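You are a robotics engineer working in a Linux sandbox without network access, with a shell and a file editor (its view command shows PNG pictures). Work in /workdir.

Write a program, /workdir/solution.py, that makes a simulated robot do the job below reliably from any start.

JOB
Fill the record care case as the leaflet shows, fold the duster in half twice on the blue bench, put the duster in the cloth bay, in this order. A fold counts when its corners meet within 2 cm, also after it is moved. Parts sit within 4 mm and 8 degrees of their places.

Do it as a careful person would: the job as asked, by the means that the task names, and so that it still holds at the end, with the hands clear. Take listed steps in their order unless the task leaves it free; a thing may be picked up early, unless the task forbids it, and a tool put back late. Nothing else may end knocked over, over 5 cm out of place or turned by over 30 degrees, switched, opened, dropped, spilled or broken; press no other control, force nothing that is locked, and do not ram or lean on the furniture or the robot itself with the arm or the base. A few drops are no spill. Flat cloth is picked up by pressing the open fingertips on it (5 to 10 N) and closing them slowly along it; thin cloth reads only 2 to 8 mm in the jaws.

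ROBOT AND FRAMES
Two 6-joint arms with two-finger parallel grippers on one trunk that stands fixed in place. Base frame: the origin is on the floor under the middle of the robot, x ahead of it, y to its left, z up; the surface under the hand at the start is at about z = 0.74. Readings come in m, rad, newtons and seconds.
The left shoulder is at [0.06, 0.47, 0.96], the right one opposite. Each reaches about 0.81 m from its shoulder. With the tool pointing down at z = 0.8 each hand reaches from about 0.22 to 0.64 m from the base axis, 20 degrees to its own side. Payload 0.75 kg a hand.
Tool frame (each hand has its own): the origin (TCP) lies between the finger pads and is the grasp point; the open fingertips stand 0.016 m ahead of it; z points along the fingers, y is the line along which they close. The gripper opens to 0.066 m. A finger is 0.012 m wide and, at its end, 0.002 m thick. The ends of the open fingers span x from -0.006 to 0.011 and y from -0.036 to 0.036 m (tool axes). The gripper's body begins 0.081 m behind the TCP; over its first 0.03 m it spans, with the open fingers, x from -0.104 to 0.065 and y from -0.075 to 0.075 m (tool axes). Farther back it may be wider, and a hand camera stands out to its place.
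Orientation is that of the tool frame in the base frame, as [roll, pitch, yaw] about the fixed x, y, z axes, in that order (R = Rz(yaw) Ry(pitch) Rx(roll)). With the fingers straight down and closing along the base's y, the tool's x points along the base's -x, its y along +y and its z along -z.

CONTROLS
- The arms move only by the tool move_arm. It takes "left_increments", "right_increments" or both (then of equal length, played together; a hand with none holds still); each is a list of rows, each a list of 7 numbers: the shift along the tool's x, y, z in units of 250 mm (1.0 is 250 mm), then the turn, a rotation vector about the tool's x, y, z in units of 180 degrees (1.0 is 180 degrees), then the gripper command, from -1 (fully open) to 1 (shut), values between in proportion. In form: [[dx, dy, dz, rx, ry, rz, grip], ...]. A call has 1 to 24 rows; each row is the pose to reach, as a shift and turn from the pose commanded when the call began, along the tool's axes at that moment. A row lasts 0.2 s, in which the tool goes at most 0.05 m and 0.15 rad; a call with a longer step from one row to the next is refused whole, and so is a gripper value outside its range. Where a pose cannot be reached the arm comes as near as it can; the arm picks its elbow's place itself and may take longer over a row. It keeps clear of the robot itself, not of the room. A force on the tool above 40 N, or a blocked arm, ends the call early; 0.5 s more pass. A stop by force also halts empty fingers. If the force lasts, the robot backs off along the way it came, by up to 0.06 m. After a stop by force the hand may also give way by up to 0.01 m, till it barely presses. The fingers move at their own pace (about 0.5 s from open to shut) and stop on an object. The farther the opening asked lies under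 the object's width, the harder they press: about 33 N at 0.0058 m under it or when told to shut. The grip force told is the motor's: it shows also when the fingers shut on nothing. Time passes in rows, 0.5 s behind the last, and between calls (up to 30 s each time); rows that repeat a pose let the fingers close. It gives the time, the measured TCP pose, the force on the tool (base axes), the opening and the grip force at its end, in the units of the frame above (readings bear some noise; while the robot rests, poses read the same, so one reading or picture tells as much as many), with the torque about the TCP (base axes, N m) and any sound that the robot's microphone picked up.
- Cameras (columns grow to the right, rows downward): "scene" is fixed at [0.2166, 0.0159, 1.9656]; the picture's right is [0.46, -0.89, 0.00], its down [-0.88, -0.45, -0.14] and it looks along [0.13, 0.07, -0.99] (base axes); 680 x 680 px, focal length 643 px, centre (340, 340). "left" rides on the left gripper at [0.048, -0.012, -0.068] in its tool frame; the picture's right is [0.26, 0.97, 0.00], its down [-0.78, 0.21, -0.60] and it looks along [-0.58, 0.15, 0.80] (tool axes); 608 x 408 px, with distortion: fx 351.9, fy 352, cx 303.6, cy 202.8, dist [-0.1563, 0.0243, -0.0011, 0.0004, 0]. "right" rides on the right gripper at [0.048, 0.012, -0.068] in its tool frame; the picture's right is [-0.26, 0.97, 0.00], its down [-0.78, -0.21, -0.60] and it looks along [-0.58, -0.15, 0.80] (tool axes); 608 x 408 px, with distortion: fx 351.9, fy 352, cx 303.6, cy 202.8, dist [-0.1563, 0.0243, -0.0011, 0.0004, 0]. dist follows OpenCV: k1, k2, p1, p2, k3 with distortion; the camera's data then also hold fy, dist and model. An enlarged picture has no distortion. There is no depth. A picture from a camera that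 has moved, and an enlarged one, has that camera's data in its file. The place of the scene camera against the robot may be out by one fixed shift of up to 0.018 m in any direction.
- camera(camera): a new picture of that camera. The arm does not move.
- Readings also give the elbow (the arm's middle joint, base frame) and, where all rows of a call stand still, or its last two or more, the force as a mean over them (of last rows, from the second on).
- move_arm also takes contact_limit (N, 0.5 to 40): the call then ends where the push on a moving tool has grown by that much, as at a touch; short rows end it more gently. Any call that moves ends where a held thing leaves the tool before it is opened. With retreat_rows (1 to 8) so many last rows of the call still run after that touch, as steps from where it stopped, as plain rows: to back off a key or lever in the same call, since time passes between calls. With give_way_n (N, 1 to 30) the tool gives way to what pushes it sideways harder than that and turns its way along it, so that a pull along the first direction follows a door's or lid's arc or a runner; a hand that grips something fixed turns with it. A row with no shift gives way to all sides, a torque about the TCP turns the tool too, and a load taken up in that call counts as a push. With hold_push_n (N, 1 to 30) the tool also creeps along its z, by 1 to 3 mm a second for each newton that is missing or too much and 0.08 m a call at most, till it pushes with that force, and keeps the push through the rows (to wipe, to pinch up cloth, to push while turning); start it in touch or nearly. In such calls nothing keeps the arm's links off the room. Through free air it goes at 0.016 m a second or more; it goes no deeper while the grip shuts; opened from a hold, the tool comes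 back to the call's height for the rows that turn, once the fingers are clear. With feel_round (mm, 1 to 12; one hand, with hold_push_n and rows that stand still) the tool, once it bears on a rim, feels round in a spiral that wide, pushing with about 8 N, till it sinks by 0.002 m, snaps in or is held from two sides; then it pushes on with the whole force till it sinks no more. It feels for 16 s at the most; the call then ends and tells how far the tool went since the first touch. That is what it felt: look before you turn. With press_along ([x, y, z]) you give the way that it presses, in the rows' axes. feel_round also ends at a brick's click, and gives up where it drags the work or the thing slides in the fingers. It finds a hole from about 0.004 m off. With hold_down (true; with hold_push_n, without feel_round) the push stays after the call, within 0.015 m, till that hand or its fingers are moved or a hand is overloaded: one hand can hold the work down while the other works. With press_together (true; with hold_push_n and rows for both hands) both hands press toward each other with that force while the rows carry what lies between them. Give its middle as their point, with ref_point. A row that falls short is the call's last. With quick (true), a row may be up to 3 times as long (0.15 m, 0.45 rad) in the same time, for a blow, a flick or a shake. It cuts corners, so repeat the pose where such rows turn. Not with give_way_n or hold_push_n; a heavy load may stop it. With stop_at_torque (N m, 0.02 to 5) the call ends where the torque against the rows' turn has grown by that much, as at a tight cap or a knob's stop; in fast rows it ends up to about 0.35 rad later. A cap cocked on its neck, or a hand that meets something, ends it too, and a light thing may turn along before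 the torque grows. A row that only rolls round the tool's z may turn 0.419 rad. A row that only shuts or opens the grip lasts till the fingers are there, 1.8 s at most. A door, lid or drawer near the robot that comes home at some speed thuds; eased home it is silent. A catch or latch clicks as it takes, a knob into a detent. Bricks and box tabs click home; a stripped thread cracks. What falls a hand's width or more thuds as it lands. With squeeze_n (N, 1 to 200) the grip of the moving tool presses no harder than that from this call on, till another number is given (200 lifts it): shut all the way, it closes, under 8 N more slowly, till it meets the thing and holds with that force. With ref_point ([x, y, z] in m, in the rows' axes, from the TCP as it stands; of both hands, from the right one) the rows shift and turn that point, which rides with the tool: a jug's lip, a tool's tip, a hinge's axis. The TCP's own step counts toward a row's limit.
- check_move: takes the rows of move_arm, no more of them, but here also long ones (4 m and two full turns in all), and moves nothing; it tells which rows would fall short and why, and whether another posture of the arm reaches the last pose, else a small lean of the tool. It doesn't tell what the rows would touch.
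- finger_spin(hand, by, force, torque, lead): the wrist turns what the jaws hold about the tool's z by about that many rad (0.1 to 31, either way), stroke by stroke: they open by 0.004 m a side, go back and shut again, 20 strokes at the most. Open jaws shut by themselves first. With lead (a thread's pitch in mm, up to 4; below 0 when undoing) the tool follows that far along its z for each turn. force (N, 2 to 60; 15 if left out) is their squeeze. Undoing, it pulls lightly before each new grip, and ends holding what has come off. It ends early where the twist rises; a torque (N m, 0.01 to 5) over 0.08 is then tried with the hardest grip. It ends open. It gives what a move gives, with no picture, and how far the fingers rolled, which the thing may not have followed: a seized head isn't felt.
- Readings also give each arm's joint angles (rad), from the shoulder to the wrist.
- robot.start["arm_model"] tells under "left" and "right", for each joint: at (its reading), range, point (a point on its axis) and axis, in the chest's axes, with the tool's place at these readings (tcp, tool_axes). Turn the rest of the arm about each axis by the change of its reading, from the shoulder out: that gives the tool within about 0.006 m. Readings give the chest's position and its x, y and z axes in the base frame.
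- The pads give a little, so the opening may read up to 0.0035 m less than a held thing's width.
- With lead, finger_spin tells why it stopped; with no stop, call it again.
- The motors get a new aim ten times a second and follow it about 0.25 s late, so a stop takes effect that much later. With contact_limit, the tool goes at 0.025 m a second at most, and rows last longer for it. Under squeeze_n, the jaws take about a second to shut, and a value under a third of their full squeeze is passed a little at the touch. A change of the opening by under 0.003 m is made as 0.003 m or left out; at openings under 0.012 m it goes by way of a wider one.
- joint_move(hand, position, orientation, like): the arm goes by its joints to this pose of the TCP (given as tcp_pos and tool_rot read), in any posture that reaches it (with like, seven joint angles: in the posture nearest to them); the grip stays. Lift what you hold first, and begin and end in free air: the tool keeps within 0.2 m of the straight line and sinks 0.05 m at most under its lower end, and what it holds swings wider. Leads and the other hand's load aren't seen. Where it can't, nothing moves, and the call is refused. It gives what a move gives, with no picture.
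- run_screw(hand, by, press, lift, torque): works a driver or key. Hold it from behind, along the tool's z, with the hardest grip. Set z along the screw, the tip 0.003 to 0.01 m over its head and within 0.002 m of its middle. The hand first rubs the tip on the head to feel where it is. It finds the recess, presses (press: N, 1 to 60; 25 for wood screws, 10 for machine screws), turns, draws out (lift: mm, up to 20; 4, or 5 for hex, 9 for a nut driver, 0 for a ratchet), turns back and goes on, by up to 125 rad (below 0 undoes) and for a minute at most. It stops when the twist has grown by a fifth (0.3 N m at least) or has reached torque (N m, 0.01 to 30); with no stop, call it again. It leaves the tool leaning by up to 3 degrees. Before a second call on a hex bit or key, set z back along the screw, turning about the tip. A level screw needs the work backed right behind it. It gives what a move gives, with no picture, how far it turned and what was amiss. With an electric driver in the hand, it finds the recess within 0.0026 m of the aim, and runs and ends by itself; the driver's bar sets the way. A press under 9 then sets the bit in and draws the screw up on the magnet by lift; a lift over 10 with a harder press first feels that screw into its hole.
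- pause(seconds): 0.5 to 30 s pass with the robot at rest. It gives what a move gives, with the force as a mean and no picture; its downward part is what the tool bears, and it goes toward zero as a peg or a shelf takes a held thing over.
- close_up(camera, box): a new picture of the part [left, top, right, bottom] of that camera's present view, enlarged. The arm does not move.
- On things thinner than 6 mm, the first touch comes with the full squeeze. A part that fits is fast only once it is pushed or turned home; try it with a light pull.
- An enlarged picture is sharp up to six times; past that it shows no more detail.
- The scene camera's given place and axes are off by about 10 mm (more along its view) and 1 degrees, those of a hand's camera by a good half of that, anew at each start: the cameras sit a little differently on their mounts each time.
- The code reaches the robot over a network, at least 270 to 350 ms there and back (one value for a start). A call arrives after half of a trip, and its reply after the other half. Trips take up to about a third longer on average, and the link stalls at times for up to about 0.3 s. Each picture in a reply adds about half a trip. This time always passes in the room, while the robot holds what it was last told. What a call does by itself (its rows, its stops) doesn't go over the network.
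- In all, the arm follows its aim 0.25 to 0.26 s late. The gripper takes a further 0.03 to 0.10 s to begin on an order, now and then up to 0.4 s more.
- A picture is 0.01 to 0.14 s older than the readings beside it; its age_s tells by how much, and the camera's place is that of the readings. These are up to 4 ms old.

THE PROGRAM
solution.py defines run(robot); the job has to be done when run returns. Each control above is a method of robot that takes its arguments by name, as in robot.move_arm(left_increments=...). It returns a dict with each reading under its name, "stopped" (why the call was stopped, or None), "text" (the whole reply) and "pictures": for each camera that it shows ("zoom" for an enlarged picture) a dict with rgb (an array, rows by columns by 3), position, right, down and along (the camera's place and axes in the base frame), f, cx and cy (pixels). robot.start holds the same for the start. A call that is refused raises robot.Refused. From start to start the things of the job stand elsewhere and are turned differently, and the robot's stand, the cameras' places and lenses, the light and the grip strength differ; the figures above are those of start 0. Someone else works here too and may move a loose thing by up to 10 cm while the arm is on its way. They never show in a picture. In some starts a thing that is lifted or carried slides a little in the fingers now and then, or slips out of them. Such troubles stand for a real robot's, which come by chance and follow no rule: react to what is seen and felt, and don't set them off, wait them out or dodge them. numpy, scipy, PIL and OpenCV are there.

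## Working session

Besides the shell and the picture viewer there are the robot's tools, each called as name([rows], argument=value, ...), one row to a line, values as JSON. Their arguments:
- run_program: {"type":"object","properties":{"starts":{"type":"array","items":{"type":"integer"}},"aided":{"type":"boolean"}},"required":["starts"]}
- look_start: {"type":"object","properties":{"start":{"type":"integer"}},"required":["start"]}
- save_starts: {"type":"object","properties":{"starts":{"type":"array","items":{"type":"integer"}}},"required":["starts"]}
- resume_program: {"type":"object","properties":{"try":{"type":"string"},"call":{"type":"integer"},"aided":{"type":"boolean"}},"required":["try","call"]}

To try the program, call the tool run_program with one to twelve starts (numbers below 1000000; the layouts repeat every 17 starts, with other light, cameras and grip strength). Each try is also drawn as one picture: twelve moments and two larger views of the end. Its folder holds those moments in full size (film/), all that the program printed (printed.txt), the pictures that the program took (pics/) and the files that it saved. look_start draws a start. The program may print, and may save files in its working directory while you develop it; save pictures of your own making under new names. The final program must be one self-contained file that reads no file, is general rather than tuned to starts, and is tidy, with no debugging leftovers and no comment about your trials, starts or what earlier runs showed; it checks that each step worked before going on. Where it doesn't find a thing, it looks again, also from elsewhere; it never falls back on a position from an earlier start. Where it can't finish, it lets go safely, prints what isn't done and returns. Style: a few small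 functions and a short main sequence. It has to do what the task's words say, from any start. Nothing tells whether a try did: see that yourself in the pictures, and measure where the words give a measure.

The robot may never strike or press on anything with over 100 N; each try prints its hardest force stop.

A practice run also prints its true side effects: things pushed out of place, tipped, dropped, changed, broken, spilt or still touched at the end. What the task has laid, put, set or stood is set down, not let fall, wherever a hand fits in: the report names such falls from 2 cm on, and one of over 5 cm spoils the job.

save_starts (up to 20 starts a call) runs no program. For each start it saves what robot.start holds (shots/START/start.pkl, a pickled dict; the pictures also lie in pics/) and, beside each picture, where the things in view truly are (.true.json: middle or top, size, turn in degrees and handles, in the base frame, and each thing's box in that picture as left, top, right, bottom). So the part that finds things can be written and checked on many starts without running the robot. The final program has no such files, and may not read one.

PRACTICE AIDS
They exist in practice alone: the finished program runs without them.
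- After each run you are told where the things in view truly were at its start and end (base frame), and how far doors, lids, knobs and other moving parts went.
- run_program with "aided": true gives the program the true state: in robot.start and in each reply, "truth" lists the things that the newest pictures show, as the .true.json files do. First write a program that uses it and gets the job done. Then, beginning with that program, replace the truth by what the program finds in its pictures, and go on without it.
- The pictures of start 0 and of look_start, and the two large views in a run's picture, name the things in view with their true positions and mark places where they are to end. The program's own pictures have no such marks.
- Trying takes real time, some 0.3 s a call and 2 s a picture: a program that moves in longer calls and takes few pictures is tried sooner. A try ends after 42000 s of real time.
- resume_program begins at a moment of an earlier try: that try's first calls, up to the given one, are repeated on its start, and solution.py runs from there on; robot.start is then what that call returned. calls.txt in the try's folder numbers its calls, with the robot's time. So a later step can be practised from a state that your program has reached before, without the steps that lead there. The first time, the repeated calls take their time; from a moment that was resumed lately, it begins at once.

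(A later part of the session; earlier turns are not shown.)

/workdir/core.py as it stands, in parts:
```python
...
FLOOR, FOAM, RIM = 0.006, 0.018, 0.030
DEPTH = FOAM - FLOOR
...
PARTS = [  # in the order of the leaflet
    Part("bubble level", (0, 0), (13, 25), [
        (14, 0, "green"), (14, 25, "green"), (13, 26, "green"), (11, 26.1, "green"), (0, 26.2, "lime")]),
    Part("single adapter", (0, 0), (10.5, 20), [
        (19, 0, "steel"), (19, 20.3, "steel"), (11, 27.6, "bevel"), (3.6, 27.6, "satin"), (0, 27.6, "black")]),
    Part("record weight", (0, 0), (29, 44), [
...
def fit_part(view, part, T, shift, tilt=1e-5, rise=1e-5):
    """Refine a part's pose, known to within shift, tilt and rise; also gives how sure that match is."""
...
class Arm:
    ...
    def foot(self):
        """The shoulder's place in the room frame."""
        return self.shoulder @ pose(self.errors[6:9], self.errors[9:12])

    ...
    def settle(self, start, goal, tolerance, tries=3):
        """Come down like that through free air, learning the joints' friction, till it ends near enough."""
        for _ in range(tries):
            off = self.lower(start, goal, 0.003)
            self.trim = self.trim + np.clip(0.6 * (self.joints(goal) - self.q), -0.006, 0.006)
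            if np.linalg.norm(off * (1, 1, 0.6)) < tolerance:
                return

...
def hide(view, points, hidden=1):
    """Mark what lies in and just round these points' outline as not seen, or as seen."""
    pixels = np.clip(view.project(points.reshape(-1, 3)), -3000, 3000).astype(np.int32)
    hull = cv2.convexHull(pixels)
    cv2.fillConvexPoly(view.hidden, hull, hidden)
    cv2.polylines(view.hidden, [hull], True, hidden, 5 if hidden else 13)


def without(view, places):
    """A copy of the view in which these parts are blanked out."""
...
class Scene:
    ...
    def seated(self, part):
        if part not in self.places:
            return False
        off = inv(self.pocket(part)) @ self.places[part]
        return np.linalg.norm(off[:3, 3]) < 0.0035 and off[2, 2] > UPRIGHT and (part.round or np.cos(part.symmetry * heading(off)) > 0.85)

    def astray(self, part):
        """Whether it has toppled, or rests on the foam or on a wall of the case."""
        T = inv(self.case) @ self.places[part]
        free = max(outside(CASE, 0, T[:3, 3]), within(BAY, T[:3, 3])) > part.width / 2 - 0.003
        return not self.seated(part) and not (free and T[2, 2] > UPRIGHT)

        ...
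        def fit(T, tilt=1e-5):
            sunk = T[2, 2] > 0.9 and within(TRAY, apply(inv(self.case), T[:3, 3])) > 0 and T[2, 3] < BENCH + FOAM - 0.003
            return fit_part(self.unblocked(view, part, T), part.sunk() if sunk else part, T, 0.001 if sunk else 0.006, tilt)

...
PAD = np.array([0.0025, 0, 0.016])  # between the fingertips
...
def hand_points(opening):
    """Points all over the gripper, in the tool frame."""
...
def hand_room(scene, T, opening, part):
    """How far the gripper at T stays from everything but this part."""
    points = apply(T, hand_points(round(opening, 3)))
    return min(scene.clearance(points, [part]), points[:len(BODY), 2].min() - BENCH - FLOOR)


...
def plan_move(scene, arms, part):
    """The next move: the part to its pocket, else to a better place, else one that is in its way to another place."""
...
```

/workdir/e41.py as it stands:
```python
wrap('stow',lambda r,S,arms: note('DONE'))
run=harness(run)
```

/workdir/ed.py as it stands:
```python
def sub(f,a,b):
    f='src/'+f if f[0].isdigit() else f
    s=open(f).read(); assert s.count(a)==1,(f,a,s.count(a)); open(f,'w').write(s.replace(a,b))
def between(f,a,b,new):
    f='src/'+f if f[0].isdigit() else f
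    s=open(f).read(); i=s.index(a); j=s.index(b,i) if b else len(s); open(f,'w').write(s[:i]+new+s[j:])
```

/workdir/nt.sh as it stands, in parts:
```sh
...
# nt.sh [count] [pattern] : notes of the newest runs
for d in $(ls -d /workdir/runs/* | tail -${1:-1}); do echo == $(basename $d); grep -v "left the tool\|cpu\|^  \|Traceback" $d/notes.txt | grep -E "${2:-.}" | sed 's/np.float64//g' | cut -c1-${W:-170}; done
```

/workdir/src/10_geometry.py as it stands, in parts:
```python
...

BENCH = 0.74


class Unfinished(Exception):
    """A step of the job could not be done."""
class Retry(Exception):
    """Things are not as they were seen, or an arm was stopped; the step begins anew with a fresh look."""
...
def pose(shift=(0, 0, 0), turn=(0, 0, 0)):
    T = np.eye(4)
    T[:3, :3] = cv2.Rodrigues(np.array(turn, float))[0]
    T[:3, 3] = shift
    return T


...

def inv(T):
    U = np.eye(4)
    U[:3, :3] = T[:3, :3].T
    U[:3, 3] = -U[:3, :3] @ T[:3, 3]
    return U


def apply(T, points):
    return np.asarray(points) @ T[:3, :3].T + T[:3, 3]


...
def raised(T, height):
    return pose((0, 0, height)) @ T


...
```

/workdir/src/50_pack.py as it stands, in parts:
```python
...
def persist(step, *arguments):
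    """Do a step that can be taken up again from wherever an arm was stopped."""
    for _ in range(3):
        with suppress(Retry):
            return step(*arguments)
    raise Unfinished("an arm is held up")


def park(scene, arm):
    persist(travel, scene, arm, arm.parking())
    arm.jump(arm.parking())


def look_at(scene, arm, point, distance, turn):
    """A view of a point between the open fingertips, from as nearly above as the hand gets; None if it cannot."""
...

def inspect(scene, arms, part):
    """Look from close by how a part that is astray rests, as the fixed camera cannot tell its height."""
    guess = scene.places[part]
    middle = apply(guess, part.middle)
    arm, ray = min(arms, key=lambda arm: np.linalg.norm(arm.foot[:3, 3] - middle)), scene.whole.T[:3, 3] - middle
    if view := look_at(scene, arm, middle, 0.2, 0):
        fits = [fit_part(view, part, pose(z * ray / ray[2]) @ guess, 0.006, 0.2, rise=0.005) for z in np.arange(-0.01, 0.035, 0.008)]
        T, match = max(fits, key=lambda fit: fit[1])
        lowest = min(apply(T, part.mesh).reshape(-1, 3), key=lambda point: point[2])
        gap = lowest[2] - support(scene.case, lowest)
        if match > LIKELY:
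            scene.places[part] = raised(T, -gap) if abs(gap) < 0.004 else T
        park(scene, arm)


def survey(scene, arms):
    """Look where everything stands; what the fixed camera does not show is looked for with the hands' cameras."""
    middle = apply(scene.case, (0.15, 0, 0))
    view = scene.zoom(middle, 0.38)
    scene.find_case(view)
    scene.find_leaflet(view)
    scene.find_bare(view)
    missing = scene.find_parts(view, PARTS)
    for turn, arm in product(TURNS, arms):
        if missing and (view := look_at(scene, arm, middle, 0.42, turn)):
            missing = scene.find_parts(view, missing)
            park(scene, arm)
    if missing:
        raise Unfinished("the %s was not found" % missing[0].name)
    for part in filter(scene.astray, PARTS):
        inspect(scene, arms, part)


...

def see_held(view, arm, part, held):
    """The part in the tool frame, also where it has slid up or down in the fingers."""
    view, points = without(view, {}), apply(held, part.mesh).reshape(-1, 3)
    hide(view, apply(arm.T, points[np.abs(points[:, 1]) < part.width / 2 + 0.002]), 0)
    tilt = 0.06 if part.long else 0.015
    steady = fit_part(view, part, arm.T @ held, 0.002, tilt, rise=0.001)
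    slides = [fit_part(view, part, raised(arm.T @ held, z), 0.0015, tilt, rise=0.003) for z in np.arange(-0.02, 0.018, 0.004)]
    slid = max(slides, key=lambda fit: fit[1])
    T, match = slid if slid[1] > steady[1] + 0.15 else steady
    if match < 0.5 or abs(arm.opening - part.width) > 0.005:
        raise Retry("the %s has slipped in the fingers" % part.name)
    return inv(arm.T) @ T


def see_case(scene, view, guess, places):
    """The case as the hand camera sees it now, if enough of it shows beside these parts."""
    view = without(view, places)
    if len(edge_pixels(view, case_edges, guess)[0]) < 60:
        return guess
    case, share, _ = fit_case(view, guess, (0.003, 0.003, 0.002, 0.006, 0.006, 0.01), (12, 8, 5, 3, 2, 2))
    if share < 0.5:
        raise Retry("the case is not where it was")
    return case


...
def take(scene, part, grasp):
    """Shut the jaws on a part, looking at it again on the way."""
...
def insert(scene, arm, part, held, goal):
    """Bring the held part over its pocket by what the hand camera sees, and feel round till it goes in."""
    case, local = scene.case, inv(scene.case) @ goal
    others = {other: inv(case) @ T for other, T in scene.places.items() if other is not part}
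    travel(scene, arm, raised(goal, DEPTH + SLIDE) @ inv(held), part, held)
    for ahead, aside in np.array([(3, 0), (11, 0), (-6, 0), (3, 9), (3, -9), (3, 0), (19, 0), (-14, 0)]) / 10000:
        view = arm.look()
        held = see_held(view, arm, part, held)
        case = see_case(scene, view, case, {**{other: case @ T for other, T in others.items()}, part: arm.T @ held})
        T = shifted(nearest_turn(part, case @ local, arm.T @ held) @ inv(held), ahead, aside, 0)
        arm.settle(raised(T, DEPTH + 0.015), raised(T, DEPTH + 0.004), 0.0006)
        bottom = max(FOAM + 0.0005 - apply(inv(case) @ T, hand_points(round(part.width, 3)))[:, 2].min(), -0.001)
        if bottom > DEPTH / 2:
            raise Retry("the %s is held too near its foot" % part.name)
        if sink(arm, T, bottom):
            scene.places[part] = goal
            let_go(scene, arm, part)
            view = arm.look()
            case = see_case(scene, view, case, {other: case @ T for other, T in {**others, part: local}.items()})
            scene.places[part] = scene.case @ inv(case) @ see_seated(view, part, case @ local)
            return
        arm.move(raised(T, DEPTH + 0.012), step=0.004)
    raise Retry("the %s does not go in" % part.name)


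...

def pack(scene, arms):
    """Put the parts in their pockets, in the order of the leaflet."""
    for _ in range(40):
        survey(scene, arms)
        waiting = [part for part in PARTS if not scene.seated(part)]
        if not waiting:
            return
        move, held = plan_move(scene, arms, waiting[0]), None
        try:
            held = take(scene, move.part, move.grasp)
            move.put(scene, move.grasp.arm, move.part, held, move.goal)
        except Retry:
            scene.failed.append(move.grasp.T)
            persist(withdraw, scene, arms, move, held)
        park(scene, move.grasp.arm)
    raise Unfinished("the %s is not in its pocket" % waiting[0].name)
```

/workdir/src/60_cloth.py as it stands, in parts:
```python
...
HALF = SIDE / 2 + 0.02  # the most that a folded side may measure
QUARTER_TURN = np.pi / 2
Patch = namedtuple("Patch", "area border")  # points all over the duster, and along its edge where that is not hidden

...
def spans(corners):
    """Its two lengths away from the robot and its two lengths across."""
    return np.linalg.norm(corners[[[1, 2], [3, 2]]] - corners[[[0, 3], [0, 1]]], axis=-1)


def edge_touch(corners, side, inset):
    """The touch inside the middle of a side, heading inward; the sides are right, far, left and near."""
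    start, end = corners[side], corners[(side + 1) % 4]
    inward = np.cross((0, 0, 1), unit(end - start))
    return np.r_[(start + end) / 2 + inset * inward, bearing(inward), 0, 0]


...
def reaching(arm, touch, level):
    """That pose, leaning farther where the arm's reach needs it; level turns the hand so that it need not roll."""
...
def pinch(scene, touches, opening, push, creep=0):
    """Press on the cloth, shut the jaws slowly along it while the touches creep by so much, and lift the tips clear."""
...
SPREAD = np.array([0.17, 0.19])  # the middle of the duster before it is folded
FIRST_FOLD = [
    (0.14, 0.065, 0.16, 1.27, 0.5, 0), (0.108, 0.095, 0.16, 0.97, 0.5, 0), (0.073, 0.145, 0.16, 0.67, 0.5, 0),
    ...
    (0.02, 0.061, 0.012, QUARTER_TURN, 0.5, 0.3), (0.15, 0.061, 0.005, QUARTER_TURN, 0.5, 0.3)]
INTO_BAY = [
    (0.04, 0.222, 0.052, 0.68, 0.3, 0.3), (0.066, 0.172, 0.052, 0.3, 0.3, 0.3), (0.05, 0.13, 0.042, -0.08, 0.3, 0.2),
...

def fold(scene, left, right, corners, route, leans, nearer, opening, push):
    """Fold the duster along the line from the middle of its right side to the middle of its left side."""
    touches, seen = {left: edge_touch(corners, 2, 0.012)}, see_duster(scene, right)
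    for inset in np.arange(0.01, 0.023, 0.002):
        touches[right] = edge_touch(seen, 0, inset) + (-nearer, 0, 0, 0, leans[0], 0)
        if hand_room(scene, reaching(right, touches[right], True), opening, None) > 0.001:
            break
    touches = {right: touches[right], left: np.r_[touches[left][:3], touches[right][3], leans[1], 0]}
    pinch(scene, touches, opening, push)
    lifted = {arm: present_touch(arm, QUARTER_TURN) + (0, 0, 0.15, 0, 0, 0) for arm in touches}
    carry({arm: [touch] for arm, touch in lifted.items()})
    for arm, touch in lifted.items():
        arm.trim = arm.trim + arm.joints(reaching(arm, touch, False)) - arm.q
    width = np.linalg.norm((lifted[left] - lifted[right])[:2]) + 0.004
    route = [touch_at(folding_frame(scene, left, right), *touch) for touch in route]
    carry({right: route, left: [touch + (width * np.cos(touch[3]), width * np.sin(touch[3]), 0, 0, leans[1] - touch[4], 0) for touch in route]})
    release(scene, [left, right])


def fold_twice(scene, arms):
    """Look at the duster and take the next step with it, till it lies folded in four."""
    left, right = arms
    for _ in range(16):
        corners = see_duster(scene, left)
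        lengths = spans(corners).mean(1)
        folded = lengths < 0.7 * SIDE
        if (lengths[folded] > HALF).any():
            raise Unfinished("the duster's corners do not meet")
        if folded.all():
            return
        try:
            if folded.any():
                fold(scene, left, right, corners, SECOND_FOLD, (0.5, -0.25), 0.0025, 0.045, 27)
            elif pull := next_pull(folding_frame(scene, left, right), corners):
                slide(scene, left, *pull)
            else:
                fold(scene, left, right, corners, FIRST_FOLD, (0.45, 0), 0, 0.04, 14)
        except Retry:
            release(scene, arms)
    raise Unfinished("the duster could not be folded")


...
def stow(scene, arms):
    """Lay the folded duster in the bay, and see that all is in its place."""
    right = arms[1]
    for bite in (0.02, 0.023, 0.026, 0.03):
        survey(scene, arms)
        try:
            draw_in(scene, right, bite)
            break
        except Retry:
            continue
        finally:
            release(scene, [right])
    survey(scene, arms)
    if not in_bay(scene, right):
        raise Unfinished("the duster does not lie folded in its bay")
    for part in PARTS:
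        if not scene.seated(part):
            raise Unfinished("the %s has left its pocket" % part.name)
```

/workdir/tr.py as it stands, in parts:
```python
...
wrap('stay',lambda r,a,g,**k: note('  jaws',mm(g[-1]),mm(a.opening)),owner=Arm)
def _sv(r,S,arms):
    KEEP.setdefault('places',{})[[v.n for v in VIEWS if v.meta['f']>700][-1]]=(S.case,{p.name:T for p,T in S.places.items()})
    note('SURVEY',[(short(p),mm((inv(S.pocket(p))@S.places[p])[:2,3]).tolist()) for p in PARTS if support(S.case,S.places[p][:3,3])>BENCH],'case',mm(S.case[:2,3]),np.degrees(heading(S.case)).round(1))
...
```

```bash
cd /workdir && python3 - <<'E'
from ed import *
between('50_pack.py','def see_held','def see_case','''def see_held(view, arm, part, held):
    """The part in the tool frame, also where it has clearly slid or pivoted in the fingers."""
    view, points = without(view, {}), apply(held, part.mesh).reshape(-1, 3)
    hide(view, apply(arm.T, points[np.abs(points[:, 1]) < part.width / 2 + 0.002]), 0)
    tilt = 0.06 if part.long else 0.015
    fits = [(0, *fit_part(view, part, arm.T @ held, 0.002, tilt, rise=0.001))]
    fits += [(0.15, *fit_part(view, part, raised(arm.T @ held, z), 0.0015, tilt, rise=0.003)) for z in np.arange(-0.02, 0.018, 0.004)]
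    fits += [(0.3, *fit_part(view, part, arm.T @ about(PAD, (0, turn, 0)) @ held, 0.002, 0.06, rise=0.002)) for turn in (-0.4, -0.2, 0.2, 0.4)]
    _, T, match = max(fits, key=lambda fit: fit[2] - fit[0])
    if match < 0.5 or abs(arm.opening - part.width) > 0.005:
        raise Retry("the %s has slipped in the fingers" % part.name)
    return inv(arm.T) @ T


''')
sub('10_geometry.py','def inv(T):','''def about(point, turn):
    return pose(point, turn) @ pose(-point)


def inv(T):''')
sub('50_pack.py','''        arm.settle(raised(T, DEPTH + 0.015), raised(T, DEPTH + 0.004), 0.0006)
        bottom = max(FOAM + 0.0005 - apply(inv(case) @ T, hand_points(round(part.width, 3)))[:, 2].min(), -0.001)
        if bottom > DEPTH / 2:
            raise Retry("the %s is held too near its foot" % part.name)
''','''        bottom = max(FOAM + 0.0005 - apply(inv(case) @ T, hand_points(round(part.width, 3)))[:, 2].min(), -0.001)
        if bottom > DEPTH / 2 or hand_room(scene, T, part.width, part) < -0.002:
            raise Retry("the %s cannot go in as it is held" % part.name)
        arm.settle(raised(T, DEPTH + 0.015), raised(T, DEPTH + 0.004), 0.0006)
''')
between('50_pack.py','def inspect','        T, match = max(fits','''def inspect(scene, arms, part):
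    """Look from close by how a part has come to rest, as the fixed camera cannot tell its height nor always its side."""
    guess = scene.places[part]
    middle = apply(guess, part.middle)
    arm, ray = min(arms, key=lambda arm: np.linalg.norm(arm.foot[:3, 3] - middle)), scene.whole.T[:3, 3] - middle
    if view := look_at(scene, arm, middle, 0.2, 0):
        rolls = QUARTER_TURN * np.array([(0, 0, 0), (1, 0, 0), (2, 0, 0), (3, 0, 0), (0, 1, 0), (0, 3, 0)])
        guesses = [pose(z * ray / ray[2]) @ guess @ about(part.middle, roll) for z in np.arange(-0.01, 0.035, 0.008) for roll in rolls]
        fits = [fit_part(view, part, T, 0.006, 0.2, rise=0.005) for T in guesses]
''')
sub('50_pack.py','''    for part in filter(scene.astray, PARTS):
        inspect(scene, arms, part)
''','''    for part in PARTS:
        if scene.astray(part) or part is lost:
            inspect(scene, arms, part)
''')
sub('50_pack.py','def survey(scene, arms):','def survey(scene, arms, lost=None):')
between('50_pack.py','def pack',None,'''def pack(scene, arms):
    """Put the parts in their pockets, in the order of the leaflet."""
    lost = None
    for _ in range(40):
        survey(scene, arms, lost)
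        waiting = [part for part in PARTS if not scene.seated(part)]
        if not waiting:
            return
        move, held, lost = plan_move(scene, arms, waiting[0]), None, None
        try:
            held = take(scene, move.part, move.grasp)
            move.put(scene, move.grasp.arm, move.part, held, move.goal)
        except Retry:
            scene.failed.append(move.grasp.T)
            persist(withdraw, scene, arms, move, held)
            lost = None if held is None else move.part
        park(scene, move.grasp.arm)
    raise Unfinished("the %s is not in its pocket" % waiting[0].name)
''')
sub('60_cloth.py','QUARTER_TURN = np.pi / 2\n','')
sub('10_geometry.py','BENCH = 0.74\n','BENCH = 0.74\nQUARTER_TURN = np.pi / 2\n')
between('60_cloth.py','FIRST_FOLD = [','INTO_BAY = [','''Fold = namedtuple("Fold", "inset nearer leans opening push route")
FIRST_FOLD = Fold(inset=0.01, nearer=0, leans=(0.45, 0), opening=0.04, push=14, route=[
    (0.14, 0.065, 0.16, 1.27, 0.5, 0), (0.108, 0.095, 0.16, 0.97, 0.5, 0), (0.073, 0.145, 0.16, 0.67, 0.5, 0),
    (0.03, 0.216, 0.147, 0.3, 0.4, 0.1), (0.032, 0.178, 0.125, 0.23, 0.3, 0.1), (0.035, 0.135, 0.095, 0.15, 0.2, 0.1),
    (0.037, 0.098, 0.06, 0.09, 0.1, 0.1), (0.04, 0.069, 0.025, 0.05, 0.1, 0.1), (0.04, 0.049, 0.004, 0.02, 0.1, 0.1)])
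SECOND_FOLD = Fold(inset=0.0155, nearer=0.003, leans=(0.5, -0.25), opening=0.045, push=27, route=[
    (-0.03, 0.061, 0.15, QUARTER_TURN, 0.5, 0.2), (-0.03, 0.061, 0.04, QUARTER_TURN, 0.5, 0.4),
    (0.02, 0.061, 0.012, QUARTER_TURN, 0.5, 0.3), (0.15, 0.061, 0.005, QUARTER_TURN, 0.5, 0.3)])
''')
between('60_cloth.py','def fold(','    lifted =','''def fold(scene, left, right, corners, way):
    """Fold the duster along the line from the middle of its right side to the middle of its left side."""
    for inset in np.arange(way.inset, 0.024, 0.002):
        touch = edge_touch(corners, 0, inset) + (-way.nearer, 0, 0, 0, way.leans[0], 0)
        if hand_room(scene, reaching(right, touch, True), way.opening, None) > 0.001:
            break
    touches = {right: touch, left: np.r_[edge_touch(corners, 2, 0.012)[:3], touch[3], way.leans[1], 0]}
    pinch(scene, touches, way.opening, way.push)
''')
sub('60_cloth.py','*touch) for touch in route]\n','*touch) for touch in way.route]\n')
sub('60_cloth.py','0, 0, leans[1] - touch[4], 0)','0, 0, way.leans[1] - touch[4], 0)')
sub('60_cloth.py','SECOND_FOLD, (0.5, -0.25), 0.0025, 0.045, 27)','SECOND_FOLD)')
sub('60_cloth.py','FIRST_FOLD, (0.45, 0), 0, 0.04, 14)','FIRST_FOLD)')
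sub('60_cloth.py','''        lengths = spans(corners).mean(1)
''','''        lengths = spans(corners).max(1)
''')
sub('tr.py','def _sv(r,S,arms):','def _sv(r,S,arms,lost=None):')
E
./build.sh tr.py trc.py e41.py; for d in runs/143*; do sed -n '/PACKED/,$p' $d/notes.txt | grep -E "see |TRUE|pressed|tip" | awk '/TRUE/{n++} n==3' | sed -E "s/ off .*//; s/np.float64//; s/'roll'.*//; s/TRUE released.* d/d/; s/see l .*spans/spans/; s/see r (\S+) .*/R \1/" | cut -d' ' -f3- | tr '\n' ' '; echo; done
```

```text
d [4 4 2 1 4 4] top 0.758 spans [[154,153],[152,151]] R [[-133,226],[23,236],[24,383],[-130,381]] tip [-14,6,0] pressed [('r', '[1,1,2]',  
d [50 50 50  4  2  3] top 0.76 spans [[153,159],[185,143]] R [[-128,243],[27,242],[28,383],[-132,420]] tip [-11,-1,0] pressed [('r', '[1,1,3]',  
d [6 5 4 1 2 1] top 0.76 spans [[153,153],[150,151]] R [[-131,227],[25,242],[22,385],[-133,379]] tip [-13,7,0] pressed [('r', '[0,1,2]',  
d [6 5 4 2 6 6] top 0.761 spans [[155,153],[153,149]] R [[-124,218],[33,245],[18,389],[-136,373]] tip [-15,7,0] pressed [('r', '[2,2,2]',  
d [5 5 2 2 3 3] top 0.759 spans [[152,154],[150,153]] R [[-129,227],[25,242],[25,386],[-129,381]] tip [-13,4,0] pressed [('r', '[0,0,1]',  
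d [4 5 1 2 3 4] top 0.761 spans [[154,153],[151,150]] R [[-133,420],[22,435],[20,579],[-133,574]] tip [-13,6,0] pressed [('r', '[1,0,2]',  
d [6 6 7 3 7 9] top 0.756 spans [[153,153],[153,149]] R [[-126,232],[29,245],[24,395],[-130,386]] tip [-12,-4,0] pressed [('r', '[1,1,2]',  
d [4 4 1 1 3 2] top 0.753 spans [[153,152],[149,151]] R [[-130,234],[25,238],[22,390],[-131,384]] tip [-8,-1,0] pressed [('r', '[0,1,3]',  
d [8 5 8 3 4 4] top 0.754 spans [[153,153],[152,151]] R [[-127,234],[27,241],[22,393],[-132,384]] tip [-7,0,0] pressed [('r', '[2,2,2]',  
d [6 8 7 2 3 1] top 0.759 spans [[154,154],[150,154]] R [[-127,232],[29,243],[26,385],[-129,382]] tip [-15,8,0] pressed [('r', '[1,1,3]',  
d [4 4 1 4 3 3] top 0.753 spans [[153,153],[150,150]] R [[-121,222],[34,236],[21,386],[-131,373]] tip [-10,1,0] pressed [('r', '[0,1,3]',  
d [4 4 2 2 2 2] top 0.752 spans [[154,152],[149,151]] R [[-125,227],[30,236],[22,387],[-131,378]] tip [-10,0,0] pressed [('r', '[0,0,3]',  
```

run_program(starts=[116,117,118,119,120,121,122,123,124,125,126,127], aided=true)

```text
start 116: the program ran to its end; ended at 1118 s after 448 calls; force stops 0; side effects: none; picture: runs/144_start116/film.png
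truly, at the start (base frame, m): wash bottle middle [0.625, -0.059, 0.788], turned -72.0 degrees; stylus fluid bottle middle [0.605, -0.256, 0.771], turned -117.0 degrees; stylus brush middle [0.532, -0.353, 0.761], turned -94.0 degrees; record weight middle [0.547, -0.085, 0.762], turned -90.0 degrees; single adapter middle [0.579, -0.169, 0.754], turned -84.0 degrees; bubble level middle [0.556, -0.246, 0.753], turned -100.0 degrees; record brush middle [0.548, 0.013, 0.755], turned -105.0 degrees; spare stylus pod middle [0.615, -0.315, 0.756], turned -105.0 degrees; duster middle [0.47, 0.271, 0.742], its own corners [[0.301, 0.39, 0.741], [0.341, 0.115, 0.741], [0.637, 0.146, 0.741], [0.594, 0.438, 0.741]], 98% lying open; blue bench top [0.625, 0.1, 0.74], turned -90.0 degrees; cloth bay top [0.4, -0.071, 0.746], turned -90.0 degrees; record care case middle [0.4, -0.155, 0.755], turned -90.0 degrees
truly, at the end (base frame, m): wash bottle middle [0.466, -0.201, 0.794], turned 33.0 degrees; stylus fluid bottle middle [0.466, -0.256, 0.777], turned -147.0 degrees; stylus brush middle [0.467, -0.309, 0.767], turned 26.0 degrees; record weight middle [0.4, -0.205, 0.768], turned -60.0 degrees; single adapter middle [0.399, -0.264, 0.76], turned -24.0 degrees; bubble level middle [0.4, -0.314, 0.759], turned 4.0 degrees; record brush middle [0.334, -0.226, 0.761], turned -89.0 degrees; spare stylus pod middle [0.335, -0.308, 0.762], turned -90.0 degrees; duster middle [0.407, -0.078, 0.748], its own corners [[0.491, -0.023, 0.747], [0.487, -0.021, 0.75], [0.488, -0.02, 0.749], [0.491, -0.023, 0.748]], 26% lying open; blue bench top [0.625, 0.1, 0.74], turned -90.0 degrees; cloth bay top [0.4, -0.071, 0.746], turned -90.0 degrees

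start 117: the program ran to its end; ended at 1139 s after 458 calls; force stops 1, the hardest at 40 N; side effects: none; picture: runs/144_start117/film.png
truly, at the start (base frame, m): wash bottle middle [0.535, -0.074, 0.788], turned -87.0 degrees; stylus fluid bottle middle [0.601, -0.242, 0.771], turned -55.0 degrees; stylus brush middle [0.53, -0.347, 0.761], turned -104.0 degrees; record weight middle [0.599, -0.072, 0.762], turned -87.0 degrees; single adapter middle [0.55, -0.168, 0.754], turned -98.0 degrees; bubble level middle [0.639, -0.189, 0.753], turned -92.0 degrees; record brush middle [0.595, 0.032, 0.755], turned -62.0 degrees; spare stylus pod middle [0.613, -0.309, 0.756], turned -64.0 degrees; duster middle [0.47, 0.271, 0.742], its own corners [[0.301, 0.39, 0.741], [0.341, 0.115, 0.741], [0.637, 0.146, 0.741], [0.594, 0.438, 0.741]], 98% lying open; blue bench top [0.625, 0.1, 0.74], turned -90.0 degrees; cloth bay top [0.4, -0.071, 0.746], turned -90.0 degrees
truly, at the end (base frame, m): wash bottle middle [0.466, -0.2, 0.794], turned -101.0 degrees; stylus fluid bottle middle [0.467, -0.257, 0.777], turned -84.0 degrees; stylus brush middle [0.466, -0.309, 0.767], turned 3.0 degrees; record weight middle [0.4, -0.204, 0.768], turned -56.0 degrees; single adapter middle [0.399, -0.264, 0.76], turned -22.0 degrees; bubble level middle [0.399, -0.313, 0.759], turned 133.0 degrees; record brush middle [0.333, -0.226, 0.761], turned 90.0 degrees; spare stylus pod middle [0.334, -0.309, 0.762], turned -1.0 degrees; duster middle [0.383, -0.055, 0.752], its own corners [[0.434, 0.024, 0.764], [0.422, 0.02, 0.766], [0.42, 0.024, 0.769], [0.429, 0.024, 0.771]], 25% lying open; blue bench top [0.625, 0.1, 0.74], turned -90.0 degrees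; cloth bay top [0.4, -0.071, 0.746], turned -90.0 degrees
solution.py:1845: RuntimeWarning: invalid value encountered in arccos
  def axis(T): return (np.degrees(np.arccos(T[2,2])).round().item(),np.degrees(bearing(T[:3,2])).round().item())

start 118: the program ran to its end; ended at 948 s after 397 calls; force stops 0; side effects: none; picture: runs/144_start118/film.png
truly, at the start (base frame, m): wash bottle middle [0.649, -0.145, 0.788], turned -81.0 degrees; stylus fluid bottle middle [0.598, -0.219, 0.771], turned -103.0 degrees; stylus brush middle [0.595, -0.339, 0.761], turned -55.0 degrees; record weight middle [0.63, -0.061, 0.762], turned -107.0 degrees; single adapter middle [0.55, -0.142, 0.754], turned -84.0 degrees; bubble level middle [0.562, -0.269, 0.753], turned -77.0 degrees; record brush middle [0.574, 0.05, 0.755], turned -65.0 degrees; spare stylus pod middle [0.635, -0.287, 0.756], turned -115.0 degrees; duster middle [0.47, 0.271, 0.742], its own corners [[0.301, 0.39, 0.741], [0.341, 0.115, 0.741], [0.637, 0.146, 0.741], [0.594, 0.438, 0.741]], 98% lying open; blue bench top [0.625, 0.1, 0.74], turned -90.0 degrees; cloth bay top [0.4, -0.071, 0.746], turned -90.0 degrees; record care case middle [0.4, -0.155, 0.755], turned -90.0 degrees
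truly, at the end (base frame, m): wash bottle middle [0.467, -0.201, 0.794], turned -20.0 degrees; stylus fluid bottle middle [0.465, -0.257, 0.777], turned -118.0 degrees; stylus brush middle [0.465, -0.31, 0.767], turned 34.0 degrees; record weight middle [0.4, -0.204, 0.768], turned -62.0 degrees; single adapter middle [0.4, -0.264, 0.76], turned -25.0 degrees; bubble level middle [0.399, -0.314, 0.759], turned -16.0 degrees; record brush middle [0.333, -0.226, 0.761], turned -90.0 degrees; spare stylus pod middle [0.333, -0.308, 0.762], turned 90.0 degrees; duster middle [0.406, -0.08, 0.748], its own corners [[0.49, -0.027, 0.747], [0.486, -0.022, 0.749], [0.488, -0.022, 0.748], [0.488, -0.023, 0.747]], 26% lying open; blue bench top [0.625, 0.1, 0.74], turned -90.0 degrees; cloth bay top [0.4, -0.071, 0.746], turned -90.0 degrees

start 119: the program ran to its end; ended at 1078 s after 453 calls; force stops 0; side effects: none; picture: runs/144_start119/film.png
truly, at the start (base frame, m): wash bottle middle [0.678, -0.133, 0.788], turned -106.0 degrees; stylus fluid bottle middle [0.601, -0.178, 0.771], turned -86.0 degrees; stylus brush middle [0.559, -0.227, 0.761], turned -109.0 degrees; record weight middle [0.553, -0.098, 0.762], turned -86.0 degrees; single adapter middle [0.544, -0.159, 0.754], turned -90.0 degrees; bubble level middle [0.65, -0.189, 0.753], turned -57.0 degrees; record brush middle [0.554, 0.023, 0.755], turned -112.0 degrees; spare stylus pod middle [0.63, -0.328, 0.756], turned -48.0 degrees; duster middle [0.47, 0.271, 0.742], its own corners [[0.301, 0.39, 0.741], [0.341, 0.115, 0.741], [0.637, 0.146, 0.741], [0.594, 0.438, 0.741]], 98% lying open; blue bench top [0.625, 0.1, 0.74], turned -90.0 degrees; cloth bay top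 [0.4, -0.071, 0.746], turned -90.0 degrees
truly, at the end (base frame, m): wash bottle middle [0.465, -0.2, 0.794], turned -166.0 degrees; stylus fluid bottle middle [0.467, -0.256, 0.777], turned -116.0 degrees; stylus brush middle [0.466, -0.309, 0.767], turned -32.0 degrees; record weight middle [0.4, -0.204, 0.768], turned -85.0 degrees; single adapter middle [0.4, -0.264, 0.76], turned -29.0 degrees; bubble level middle [0.401, -0.313, 0.759], turned 79.0 degrees; record brush middle [0.334, -0.226, 0.761], turned -90.0 degrees; spare stylus pod middle [0.333, -0.309, 0.762], turned 179.0 degrees; duster middle [0.339, 0.145, 0.744], its own corners [[0.299, 0.249, 0.741], [0.28, 0.22, 0.741], [0.231, 0.162, 0.74], [0.231, 0.156, 0.739]], 32% lying open; blue bench top [0.625, 0.1, 0.74], turned -90.0 degrees; cloth bay top [0.4, -0.071, 0.746], turned -90.0 degrees
Stopped: the duster's outline was not found. Not done: fold the duster twice; put the duster in its bay.

start 120: the program ran to its end; ended at 1004 s after 413 calls; force stops 0; side effects: none; picture: runs/144_start120/film.png
truly, at the start (base frame, m): wash bottle middle [0.651, -0.145, 0.788], turned -109.0 degrees; stylus fluid bottle middle [0.596, -0.24, 0.771], turned -86.0 degrees; stylus brush middle [0.539, -0.373, 0.761], turned -102.0 degrees; record weight middle [0.619, -0.073, 0.762], turned -94.0 degrees; single adapter middle [0.542, -0.129, 0.754], turned -108.0 degrees; bubble level middle [0.643, -0.209, 0.753], turned -93.0 degrees; record brush middle [0.581, 0.018, 0.755], turned -45.0 degrees; spare stylus pod middle [0.547, -0.258, 0.756], turned -78.0 degrees; duster middle [0.47, 0.271, 0.742], its own corners [[0.301, 0.39, 0.741], [0.341, 0.115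, 0.741], [0.637, 0.146, 0.741], [0.594, 0.438, 0.741]], 98% lying open; blue bench top [0.625, 0.1, 0.74], turned -90.0 degrees; cloth bay top [0.4, -0.071, 0.746], turned -90.0 degrees; record care case middle [0.4, -0.155, 0.755], turned -90.0 degrees
truly, at the end (base frame, m): wash bottle middle [0.463, -0.222, 0.794], turned -138.0 degrees; stylus fluid bottle middle [0.464, -0.278, 0.777], turned -100.0 degrees; stylus brush middle [0.466, -0.33, 0.767], turned 20.0 degrees; record weight middle [0.397, -0.226, 0.768], turned -107.0 degrees; single adapter middle [0.398, -0.287, 0.76], turned -46.0 degrees; bubble level middle [0.4, -0.336, 0.759], turned 148.0 degrees; record brush middle [0.332, -0.248, 0.761], turned -89.0 degrees; spare stylus pod middle [0.332, -0.334, 0.762], turned 1.0 degrees; duster middle [0.431, 0.066, 0.744], its own corners [[0.398, 0.17, 0.741], [0.374, 0.145, 0.741], [0.333, 0.103, 0.741], [0.332, 0.093, 0.741]], 27% lying open; blue bench top [0.625, 0.1, 0.74], turned -90.0 degrees; cloth bay top [0.394, -0.094, 0.746], turned -89.0 degrees
Stopped: the duster's outline was not found. Not done: fold the duster twice; put the duster in its bay.

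start 121: the program ran to its end; ended at 1236 s after 499 calls; force stops 0; side effects: none; picture: runs/144_start121/film.png
truly, at the start (base frame, m): wash bottle middle [0.595, -0.103, 0.788], turned -98.0 degrees; stylus fluid bottle middle [0.651, -0.127, 0.771], turned -69.0 degrees; stylus brush middle [0.581, -0.349, 0.761], turned -61.0 degrees; record weight middle [0.64, -0.028, 0.762], turned -97.0 degrees; single adapter middle [0.561, -0.18, 0.754], turned -74.0 degrees; bubble level middle [0.638, -0.187, 0.753], turned -108.0 degrees; record brush middle [0.568, 0.007, 0.755], turned -88.0 degrees; spare stylus pod middle [0.586, -0.261, 0.756], turned -70.0 degrees; duster middle [0.47, 0.271, 0.742], its own corners [[0.301, 0.39, 0.741], [0.341, 0.115, 0.741], [0.637, 0.146, 0.741], [0.594, 0.439, 0.741]], 98% lying open; blue bench top [0.625, 0.1, 0.74], turned -90.0 degrees; cloth bay top [0.4, -0.071, 0.746], turned -90.0 degrees; record care case middle [0.4, -0.155, 0.755], turned -90.0 degrees
truly, at the end (base frame, m): wash bottle middle [0.466, -0.201, 0.794], turned -68.0 degrees; stylus fluid bottle middle [0.466, -0.257, 0.777], turned -9.0 degrees; stylus brush middle [0.466, -0.309, 0.767], turned 13.0 degrees; record weight middle [0.399, -0.204, 0.768], turned 8.0 degrees; single adapter middle [0.4, -0.263, 0.76], turned -9.0 degrees; bubble level middle [0.4, -0.312, 0.759], turned 134.0 degrees; record brush middle [0.333, -0.225, 0.761], turned -90.0 degrees; spare stylus pod middle [0.334, -0.309, 0.762], turned 87.0 degrees; duster middle [0.382, -0.057, 0.751], its own corners [[0.445, 0.022, 0.747], [0.444, 0.009, 0.749], [0.437, 0.023, 0.749], [0.444, 0.024, 0.749]], 25% lying open; blue bench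 top [0.625, 0.1, 0.74], turned -90.0 degrees; cloth bay top [0.4, -0.071, 0.746], turned -90.0 degrees

start 122: the program ran to its end; ended at 995 s after 409 calls; force stops 1, the hardest at 40 N; side effects: none; picture: runs/144_start122/film.png
truly, at the start (base frame, m): wash bottle middle [0.613, -0.143, 0.788], turned -91.0 degrees; stylus fluid bottle middle [0.612, -0.245, 0.771], turned -79.0 degrees; stylus brush middle [0.549, -0.333, 0.761], turned -105.0 degrees; record weight middle [0.571, -0.071, 0.762], turned -88.0 degrees; single adapter middle [0.557, -0.194, 0.754], turned -79.0 degrees; bubble level middle [0.56, -0.271, 0.753], turned -114.0 degrees; record brush middle [0.599, 0.037, 0.755], turned -92.0 degrees; spare stylus pod middle [0.618, -0.326, 0.756], turned -89.0 degrees; duster middle [0.47, 0.271, 0.742], its own corners [[0.301, 0.39, 0.741], [0.341, 0.115, 0.741], [0.637, 0.146, 0.741], [0.594, 0.439, 0.741]], 98% lying open; blue bench top [0.625, 0.1, 0.74], turned -90.0 degrees; cloth bay top [0.4, -0.071, 0.746], turned -90.0 degrees; record care case middle [0.4, -0.155, 0.755], turned -90.0 degrees
truly, at the end (base frame, m): wash bottle middle [0.467, -0.201, 0.794], turned -44.0 degrees; stylus fluid bottle middle [0.466, -0.257, 0.777], turned -78.0 degrees; stylus brush middle [0.468, -0.308, 0.767], turned -13.0 degrees; record weight middle [0.4, -0.204, 0.768], turned -57.0 degrees; single adapter middle [0.399, -0.264, 0.76], turned -7.0 degrees; bubble level middle [0.401, -0.312, 0.759], turned -23.0 degrees; record brush middle [0.335, -0.224, 0.761], turned 90.0 degrees; spare stylus pod middle [0.334, -0.309, 0.762], turned 89.0 degrees; duster middle [0.375, -0.054, 0.75], its own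 corners [[0.43, 0.024, 0.763], [0.422, 0.021, 0.767], [0.421, 0.024, 0.769], [0.429, 0.024, 0.768]], 25% lying open; blue bench top [0.625, 0.1, 0.74], turned -90.0 degrees; cloth bay top [0.4, -0.071, 0.746], turned -90.0 degrees

start 123: the program ran to its end; ended at 1191 s after 476 calls; force stops 0; side effects: none; picture: runs/144_start123/film.png
truly, at the start (base frame, m): wash bottle middle [0.652, -0.155, 0.788], turned -71.0 degrees; stylus fluid bottle middle [0.706, -0.163, 0.771], turned -68.0 degrees; stylus brush middle [0.587, -0.321, 0.761], turned -76.0 degrees; record weight middle [0.635, -0.062, 0.762], turned -55.0 degrees; single adapter middle [0.554, -0.172, 0.754], turned -95.0 degrees; bubble level middle [0.549, -0.273, 0.753], turned -105.0 degrees; record brush middle [0.542, -0.004, 0.755], turned -98.0 degrees; spare stylus pod middle [0.63, -0.255, 0.756], turned -56.0 degrees; duster middle [0.47, 0.271, 0.742], its own corners [[0.301, 0.39, 0.741], [0.341, 0.115, 0.741], [0.637, 0.146, 0.741], [0.594, 0.438, 0.741]], 98% lying open; blue bench top [0.625, 0.1, 0.74], turned -90.0 degrees; cloth bay top [0.4, -0.071, 0.746], turned -90.0 degrees
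truly, at the end (base frame, m): wash bottle middle [0.466, -0.201, 0.794], turned 4.0 degrees; stylus fluid bottle middle [0.466, -0.257, 0.777], turned 21.0 degrees; stylus brush middle [0.465, -0.309, 0.767], turned -45.0 degrees; record weight middle [0.4, -0.204, 0.768], turned -6.0 degrees; single adapter middle [0.399, -0.264, 0.76], turned -20.0 degrees; bubble level middle [0.4, -0.314, 0.759], turned -45.0 degrees; record brush middle [0.335, -0.225, 0.761], turned -90.0 degrees; spare stylus pod middle [0.334, -0.309, 0.762], turned -178.0 degrees; duster middle [0.375, -0.055, 0.75], its own corners [[0.433, 0.024, 0.756], [0.426, 0.02, 0.763], [0.426, 0.024, 0.766], [0.428, 0.024, 0.764]], 25% lying open; blue bench top [0.625, 0.1, 0.74], turned -90.0 degrees; cloth bay top [0.4, -0.071, 0.746], turned -90.0 degrees

start 124: the program ran to its end; ended at 892 s after 370 calls; force stops 0; side effects: none; picture: runs/144_start124/film.png
truly, at the start (base frame, m): wash bottle middle [0.644, -0.158, 0.788], turned -56.0 degrees; stylus fluid bottle middle [0.667, -0.229, 0.771], turned -64.0 degrees; stylus brush middle [0.55, -0.337, 0.761], turned -75.0 degrees; record weight middle [0.561, -0.075, 0.762], turned -99.0 degrees; single adapter middle [0.563, -0.152, 0.754], turned -68.0 degrees; bubble level middle [0.612, -0.238, 0.753], turned -85.0 degrees; record brush middle [0.574, 0.059, 0.755], turned -74.0 degrees; spare stylus pod middle [0.642, -0.331, 0.756], turned -52.0 degrees; duster middle [0.47, 0.271, 0.742], its own corners [[0.301, 0.39, 0.741], [0.341, 0.115, 0.741], [0.637, 0.146, 0.741], [0.594, 0.438, 0.741]], 98% lying open; blue bench top [0.625, 0.1, 0.74], turned -90.0 degrees; cloth bay top [0.4,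 -0.071, 0.746], turned -90.0 degrees
truly, at the end (base frame, m): wash bottle middle [0.466, -0.2, 0.794], turned -101.0 degrees; stylus fluid bottle middle [0.466, -0.256, 0.777], turned -126.0 degrees; stylus brush middle [0.466, -0.308, 0.767], turned 11.0 degrees; record weight middle [0.399, -0.204, 0.768], turned -74.0 degrees; single adapter middle [0.4, -0.263, 0.76], turned -24.0 degrees; bubble level middle [0.4, -0.313, 0.759], turned 154.0 degrees; record brush middle [0.335, -0.225, 0.761], turned 90.0 degrees; spare stylus pod middle [0.335, -0.308, 0.762], turned -180.0 degrees; duster middle [0.332, 0.135, 0.744], its own corners [[0.271, 0.223, 0.741], [0.269, 0.211, 0.742], [0.225, 0.143, 0.735], [0.225, 0.141, 0.734]], 29% lying open; blue bench top [0.625, 0.1, 0.74], turned -90.0 degrees; cloth bay top [0.4, -0.071, 0.746], turned -90.0 degrees
Stopped: the duster's outline was not found. Not done: fold the duster twice; put the duster in its bay.

start 125: the program ran to its end; ended at 1100 s after 453 calls; force stops 0; side effects: none; picture: runs/144_start125/film.png
truly, at the start (base frame, m): wash bottle middle [0.654, -0.119, 0.788], turned -104.0 degrees; stylus fluid bottle middle [0.691, -0.204, 0.771], turned -108.0 degrees; stylus brush middle [0.551, -0.305, 0.761], turned -102.0 degrees; record weight middle [0.633, -0.049, 0.762], turned -87.0 degrees; single adapter middle [0.566, -0.147, 0.754], turned -69.0 degrees; bubble level middle [0.608, -0.239, 0.753], turned -111.0 degrees; record brush middle [0.545, -0.042, 0.755], turned -100.0 degrees; spare stylus pod middle [0.548, -0.225, 0.756], turned -54.0 degrees; duster middle [0.47, 0.271, 0.742], its own corners [[0.301, 0.39, 0.741], [0.341, 0.115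, 0.741], [0.637, 0.146, 0.741], [0.594, 0.438, 0.741]], 98% lying open; blue bench top [0.625, 0.1, 0.74], turned -90.0 degrees; cloth bay top [0.4, -0.071, 0.746], turned -90.0 degrees; record care case middle [0.4, -0.155, 0.755], turned -90.0 degrees
truly, at the end (base frame, m): wash bottle middle [0.467, -0.2, 0.794], turned 2.0 degrees; stylus fluid bottle middle [0.467, -0.256, 0.777], turned -167.0 degrees; stylus brush middle [0.466, -0.309, 0.767], turned -11.0 degrees; record weight middle [0.402, -0.204, 0.768], turned -117.0 degrees; single adapter middle [0.401, -0.264, 0.76], turned -7.0 degrees; bubble level middle [0.401, -0.312, 0.759], turned 144.0 degrees; record brush middle [0.334, -0.225, 0.761], turned 90.0 degrees; spare stylus pod middle [0.334, -0.308, 0.762], turned 1.0 degrees; duster middle [0.409, -0.073, 0.748], its own corners [[0.488, -0.011, 0.747], [0.485, -0.01, 0.75], [0.486, -0.008, 0.748], [0.486, -0.01, 0.747]], 26% lying open; blue bench top [0.625, 0.1, 0.74], turned -90.0 degrees; cloth bay top [0.4, -0.071, 0.746], turned -90.0 degrees

start 126: the program ran to its end; ended at 910 s after 366 calls; force stops 0; side effects: none; picture: runs/144_start126/film.png
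truly, at the start (base frame, m): wash bottle middle [0.683, -0.301, 0.788], turned -70.0 degrees; stylus fluid bottle middle [0.623, -0.301, 0.771], turned -59.0 degrees; stylus brush middle [0.65, -0.492, 0.761], turned -99.0 degrees; record weight middle [0.635, -0.212, 0.762], turned -78.0 degrees; single adapter middle [0.541, -0.311, 0.754], turned -95.0 degrees; bubble level middle [0.613, -0.451, 0.753], turned -89.0 degrees; record brush middle [0.543, -0.22, 0.755], turned -88.0 degrees; spare stylus pod middle [0.684, -0.413, 0.756], turned -61.0 degrees; duster middle [0.47, 0.071, 0.742], its own corners [[0.301, 0.19, 0.741], [0.341, -0.085, 0.741], [0.637, -0.054, 0.741], [0.594, 0.238, 0.741]], 98% lying open; blue bench top [0.625, -0.1, 0.74], turned -90.0 degrees; cloth bay top [0.4, -0.271, 0.746], turned -90.0 degrees; record care case middle [0.4, -0.355, 0.755], turned -90.0 degrees
truly, at the end (base frame, m): wash bottle middle [0.466, -0.4, 0.794], turned -129.0 degrees; stylus fluid bottle middle [0.466, -0.456, 0.777], turned -103.0 degrees; stylus brush middle [0.466, -0.508, 0.767], turned 171.0 degrees; record weight middle [0.401, -0.404, 0.768], turned 12.0 degrees; single adapter middle [0.399, -0.464, 0.76], turned -155.0 degrees; bubble level middle [0.4, -0.513, 0.759], turned -148.0 degrees; record brush middle [0.334, -0.425, 0.761], turned -90.0 degrees; spare stylus pod middle [0.335, -0.508, 0.762], turned -1.0 degrees; duster middle [0.349, 0.146, 0.745], its own corners [[0.322, 0.239, 0.741], [0.283, 0.218, 0.742], [0.281, 0.219, 0.741], [0.282, 0.223, 0.741]], 27% lying open; blue bench top [0.625, -0.1, 0.74], turned -90.0 degrees; cloth bay top [0.4, -0.271, 0.746], turned -90.0 degrees; record care case middle [0.4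, -0.355, 0.755], turned -90.0 degrees
Stopped: the duster's corners do not meet. Not done: fold the duster twice; put the duster in its bay.

start 127: the program ran to its end; ended at 984 s after 406 calls; force stops 0; side effects: none; picture: runs/144_start127/film.png
truly, at the start (base frame, m): wash bottle middle [0.616, -0.142, 0.788], turned -70.0 degrees; stylus fluid bottle middle [0.6, -0.244, 0.771], turned -57.0 degrees; stylus brush middle [0.507, -0.371, 0.761], turned -93.0 degrees; record weight middle [0.55, -0.088, 0.762], turned -85.0 degrees; single adapter middle [0.551, -0.167, 0.754], turned -82.0 degrees; bubble level middle [0.548, -0.248, 0.753], turned -85.0 degrees; record brush middle [0.567, 0.009, 0.755], turned -91.0 degrees; spare stylus pod middle [0.62, -0.322, 0.756], turned -108.0 degrees; duster middle [0.47, 0.271, 0.742], its own corners [[0.301, 0.39, 0.741], [0.341, 0.115, 0.741], [0.637, 0.146, 0.741], [0.594, 0.438, 0.741]], 98% lying open; blue bench top [0.625, 0.1, 0.74], turned -90.0 degrees; cloth bay top [0.4, -0.071, 0.746], turned -90.0 degrees; record care case middle [0.4, -0.155, 0.755], turned -90.0 degrees; leaflet middle [0.765, -0.087, 0.873], turned -93.0 degrees
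truly, at the end (base frame, m): wash bottle middle [0.466, -0.2, 0.794], turned -101.0 degrees; stylus fluid bottle middle [0.466, -0.256, 0.777], turned -58.0 degrees; stylus brush middle [0.465, -0.309, 0.767], turned 42.0 degrees; record weight middle [0.399, -0.203, 0.768], turned -39.0 degrees; single adapter middle [0.401, -0.263, 0.76], turned -37.0 degrees; bubble level middle [0.399, -0.313, 0.759], turned 5.0 degrees; record brush middle [0.335, -0.224, 0.761], turned 90.0 degrees; spare stylus pod middle [0.334, -0.308, 0.762], turned 90.0 degrees; duster middle [0.388, -0.054, 0.751], its own corners [[0.448, 0.023, 0.747], [0.442, 0.022, 0.758], [0.442, 0.024, 0.758], [0.449, 0.024, 0.755]], 26% lying open; blue bench top [0.625, 0.1, 0.74], turned -90.0 degrees; cloth bay top [0.4, -0.071, 0.746], turned -90.0 degrees
```

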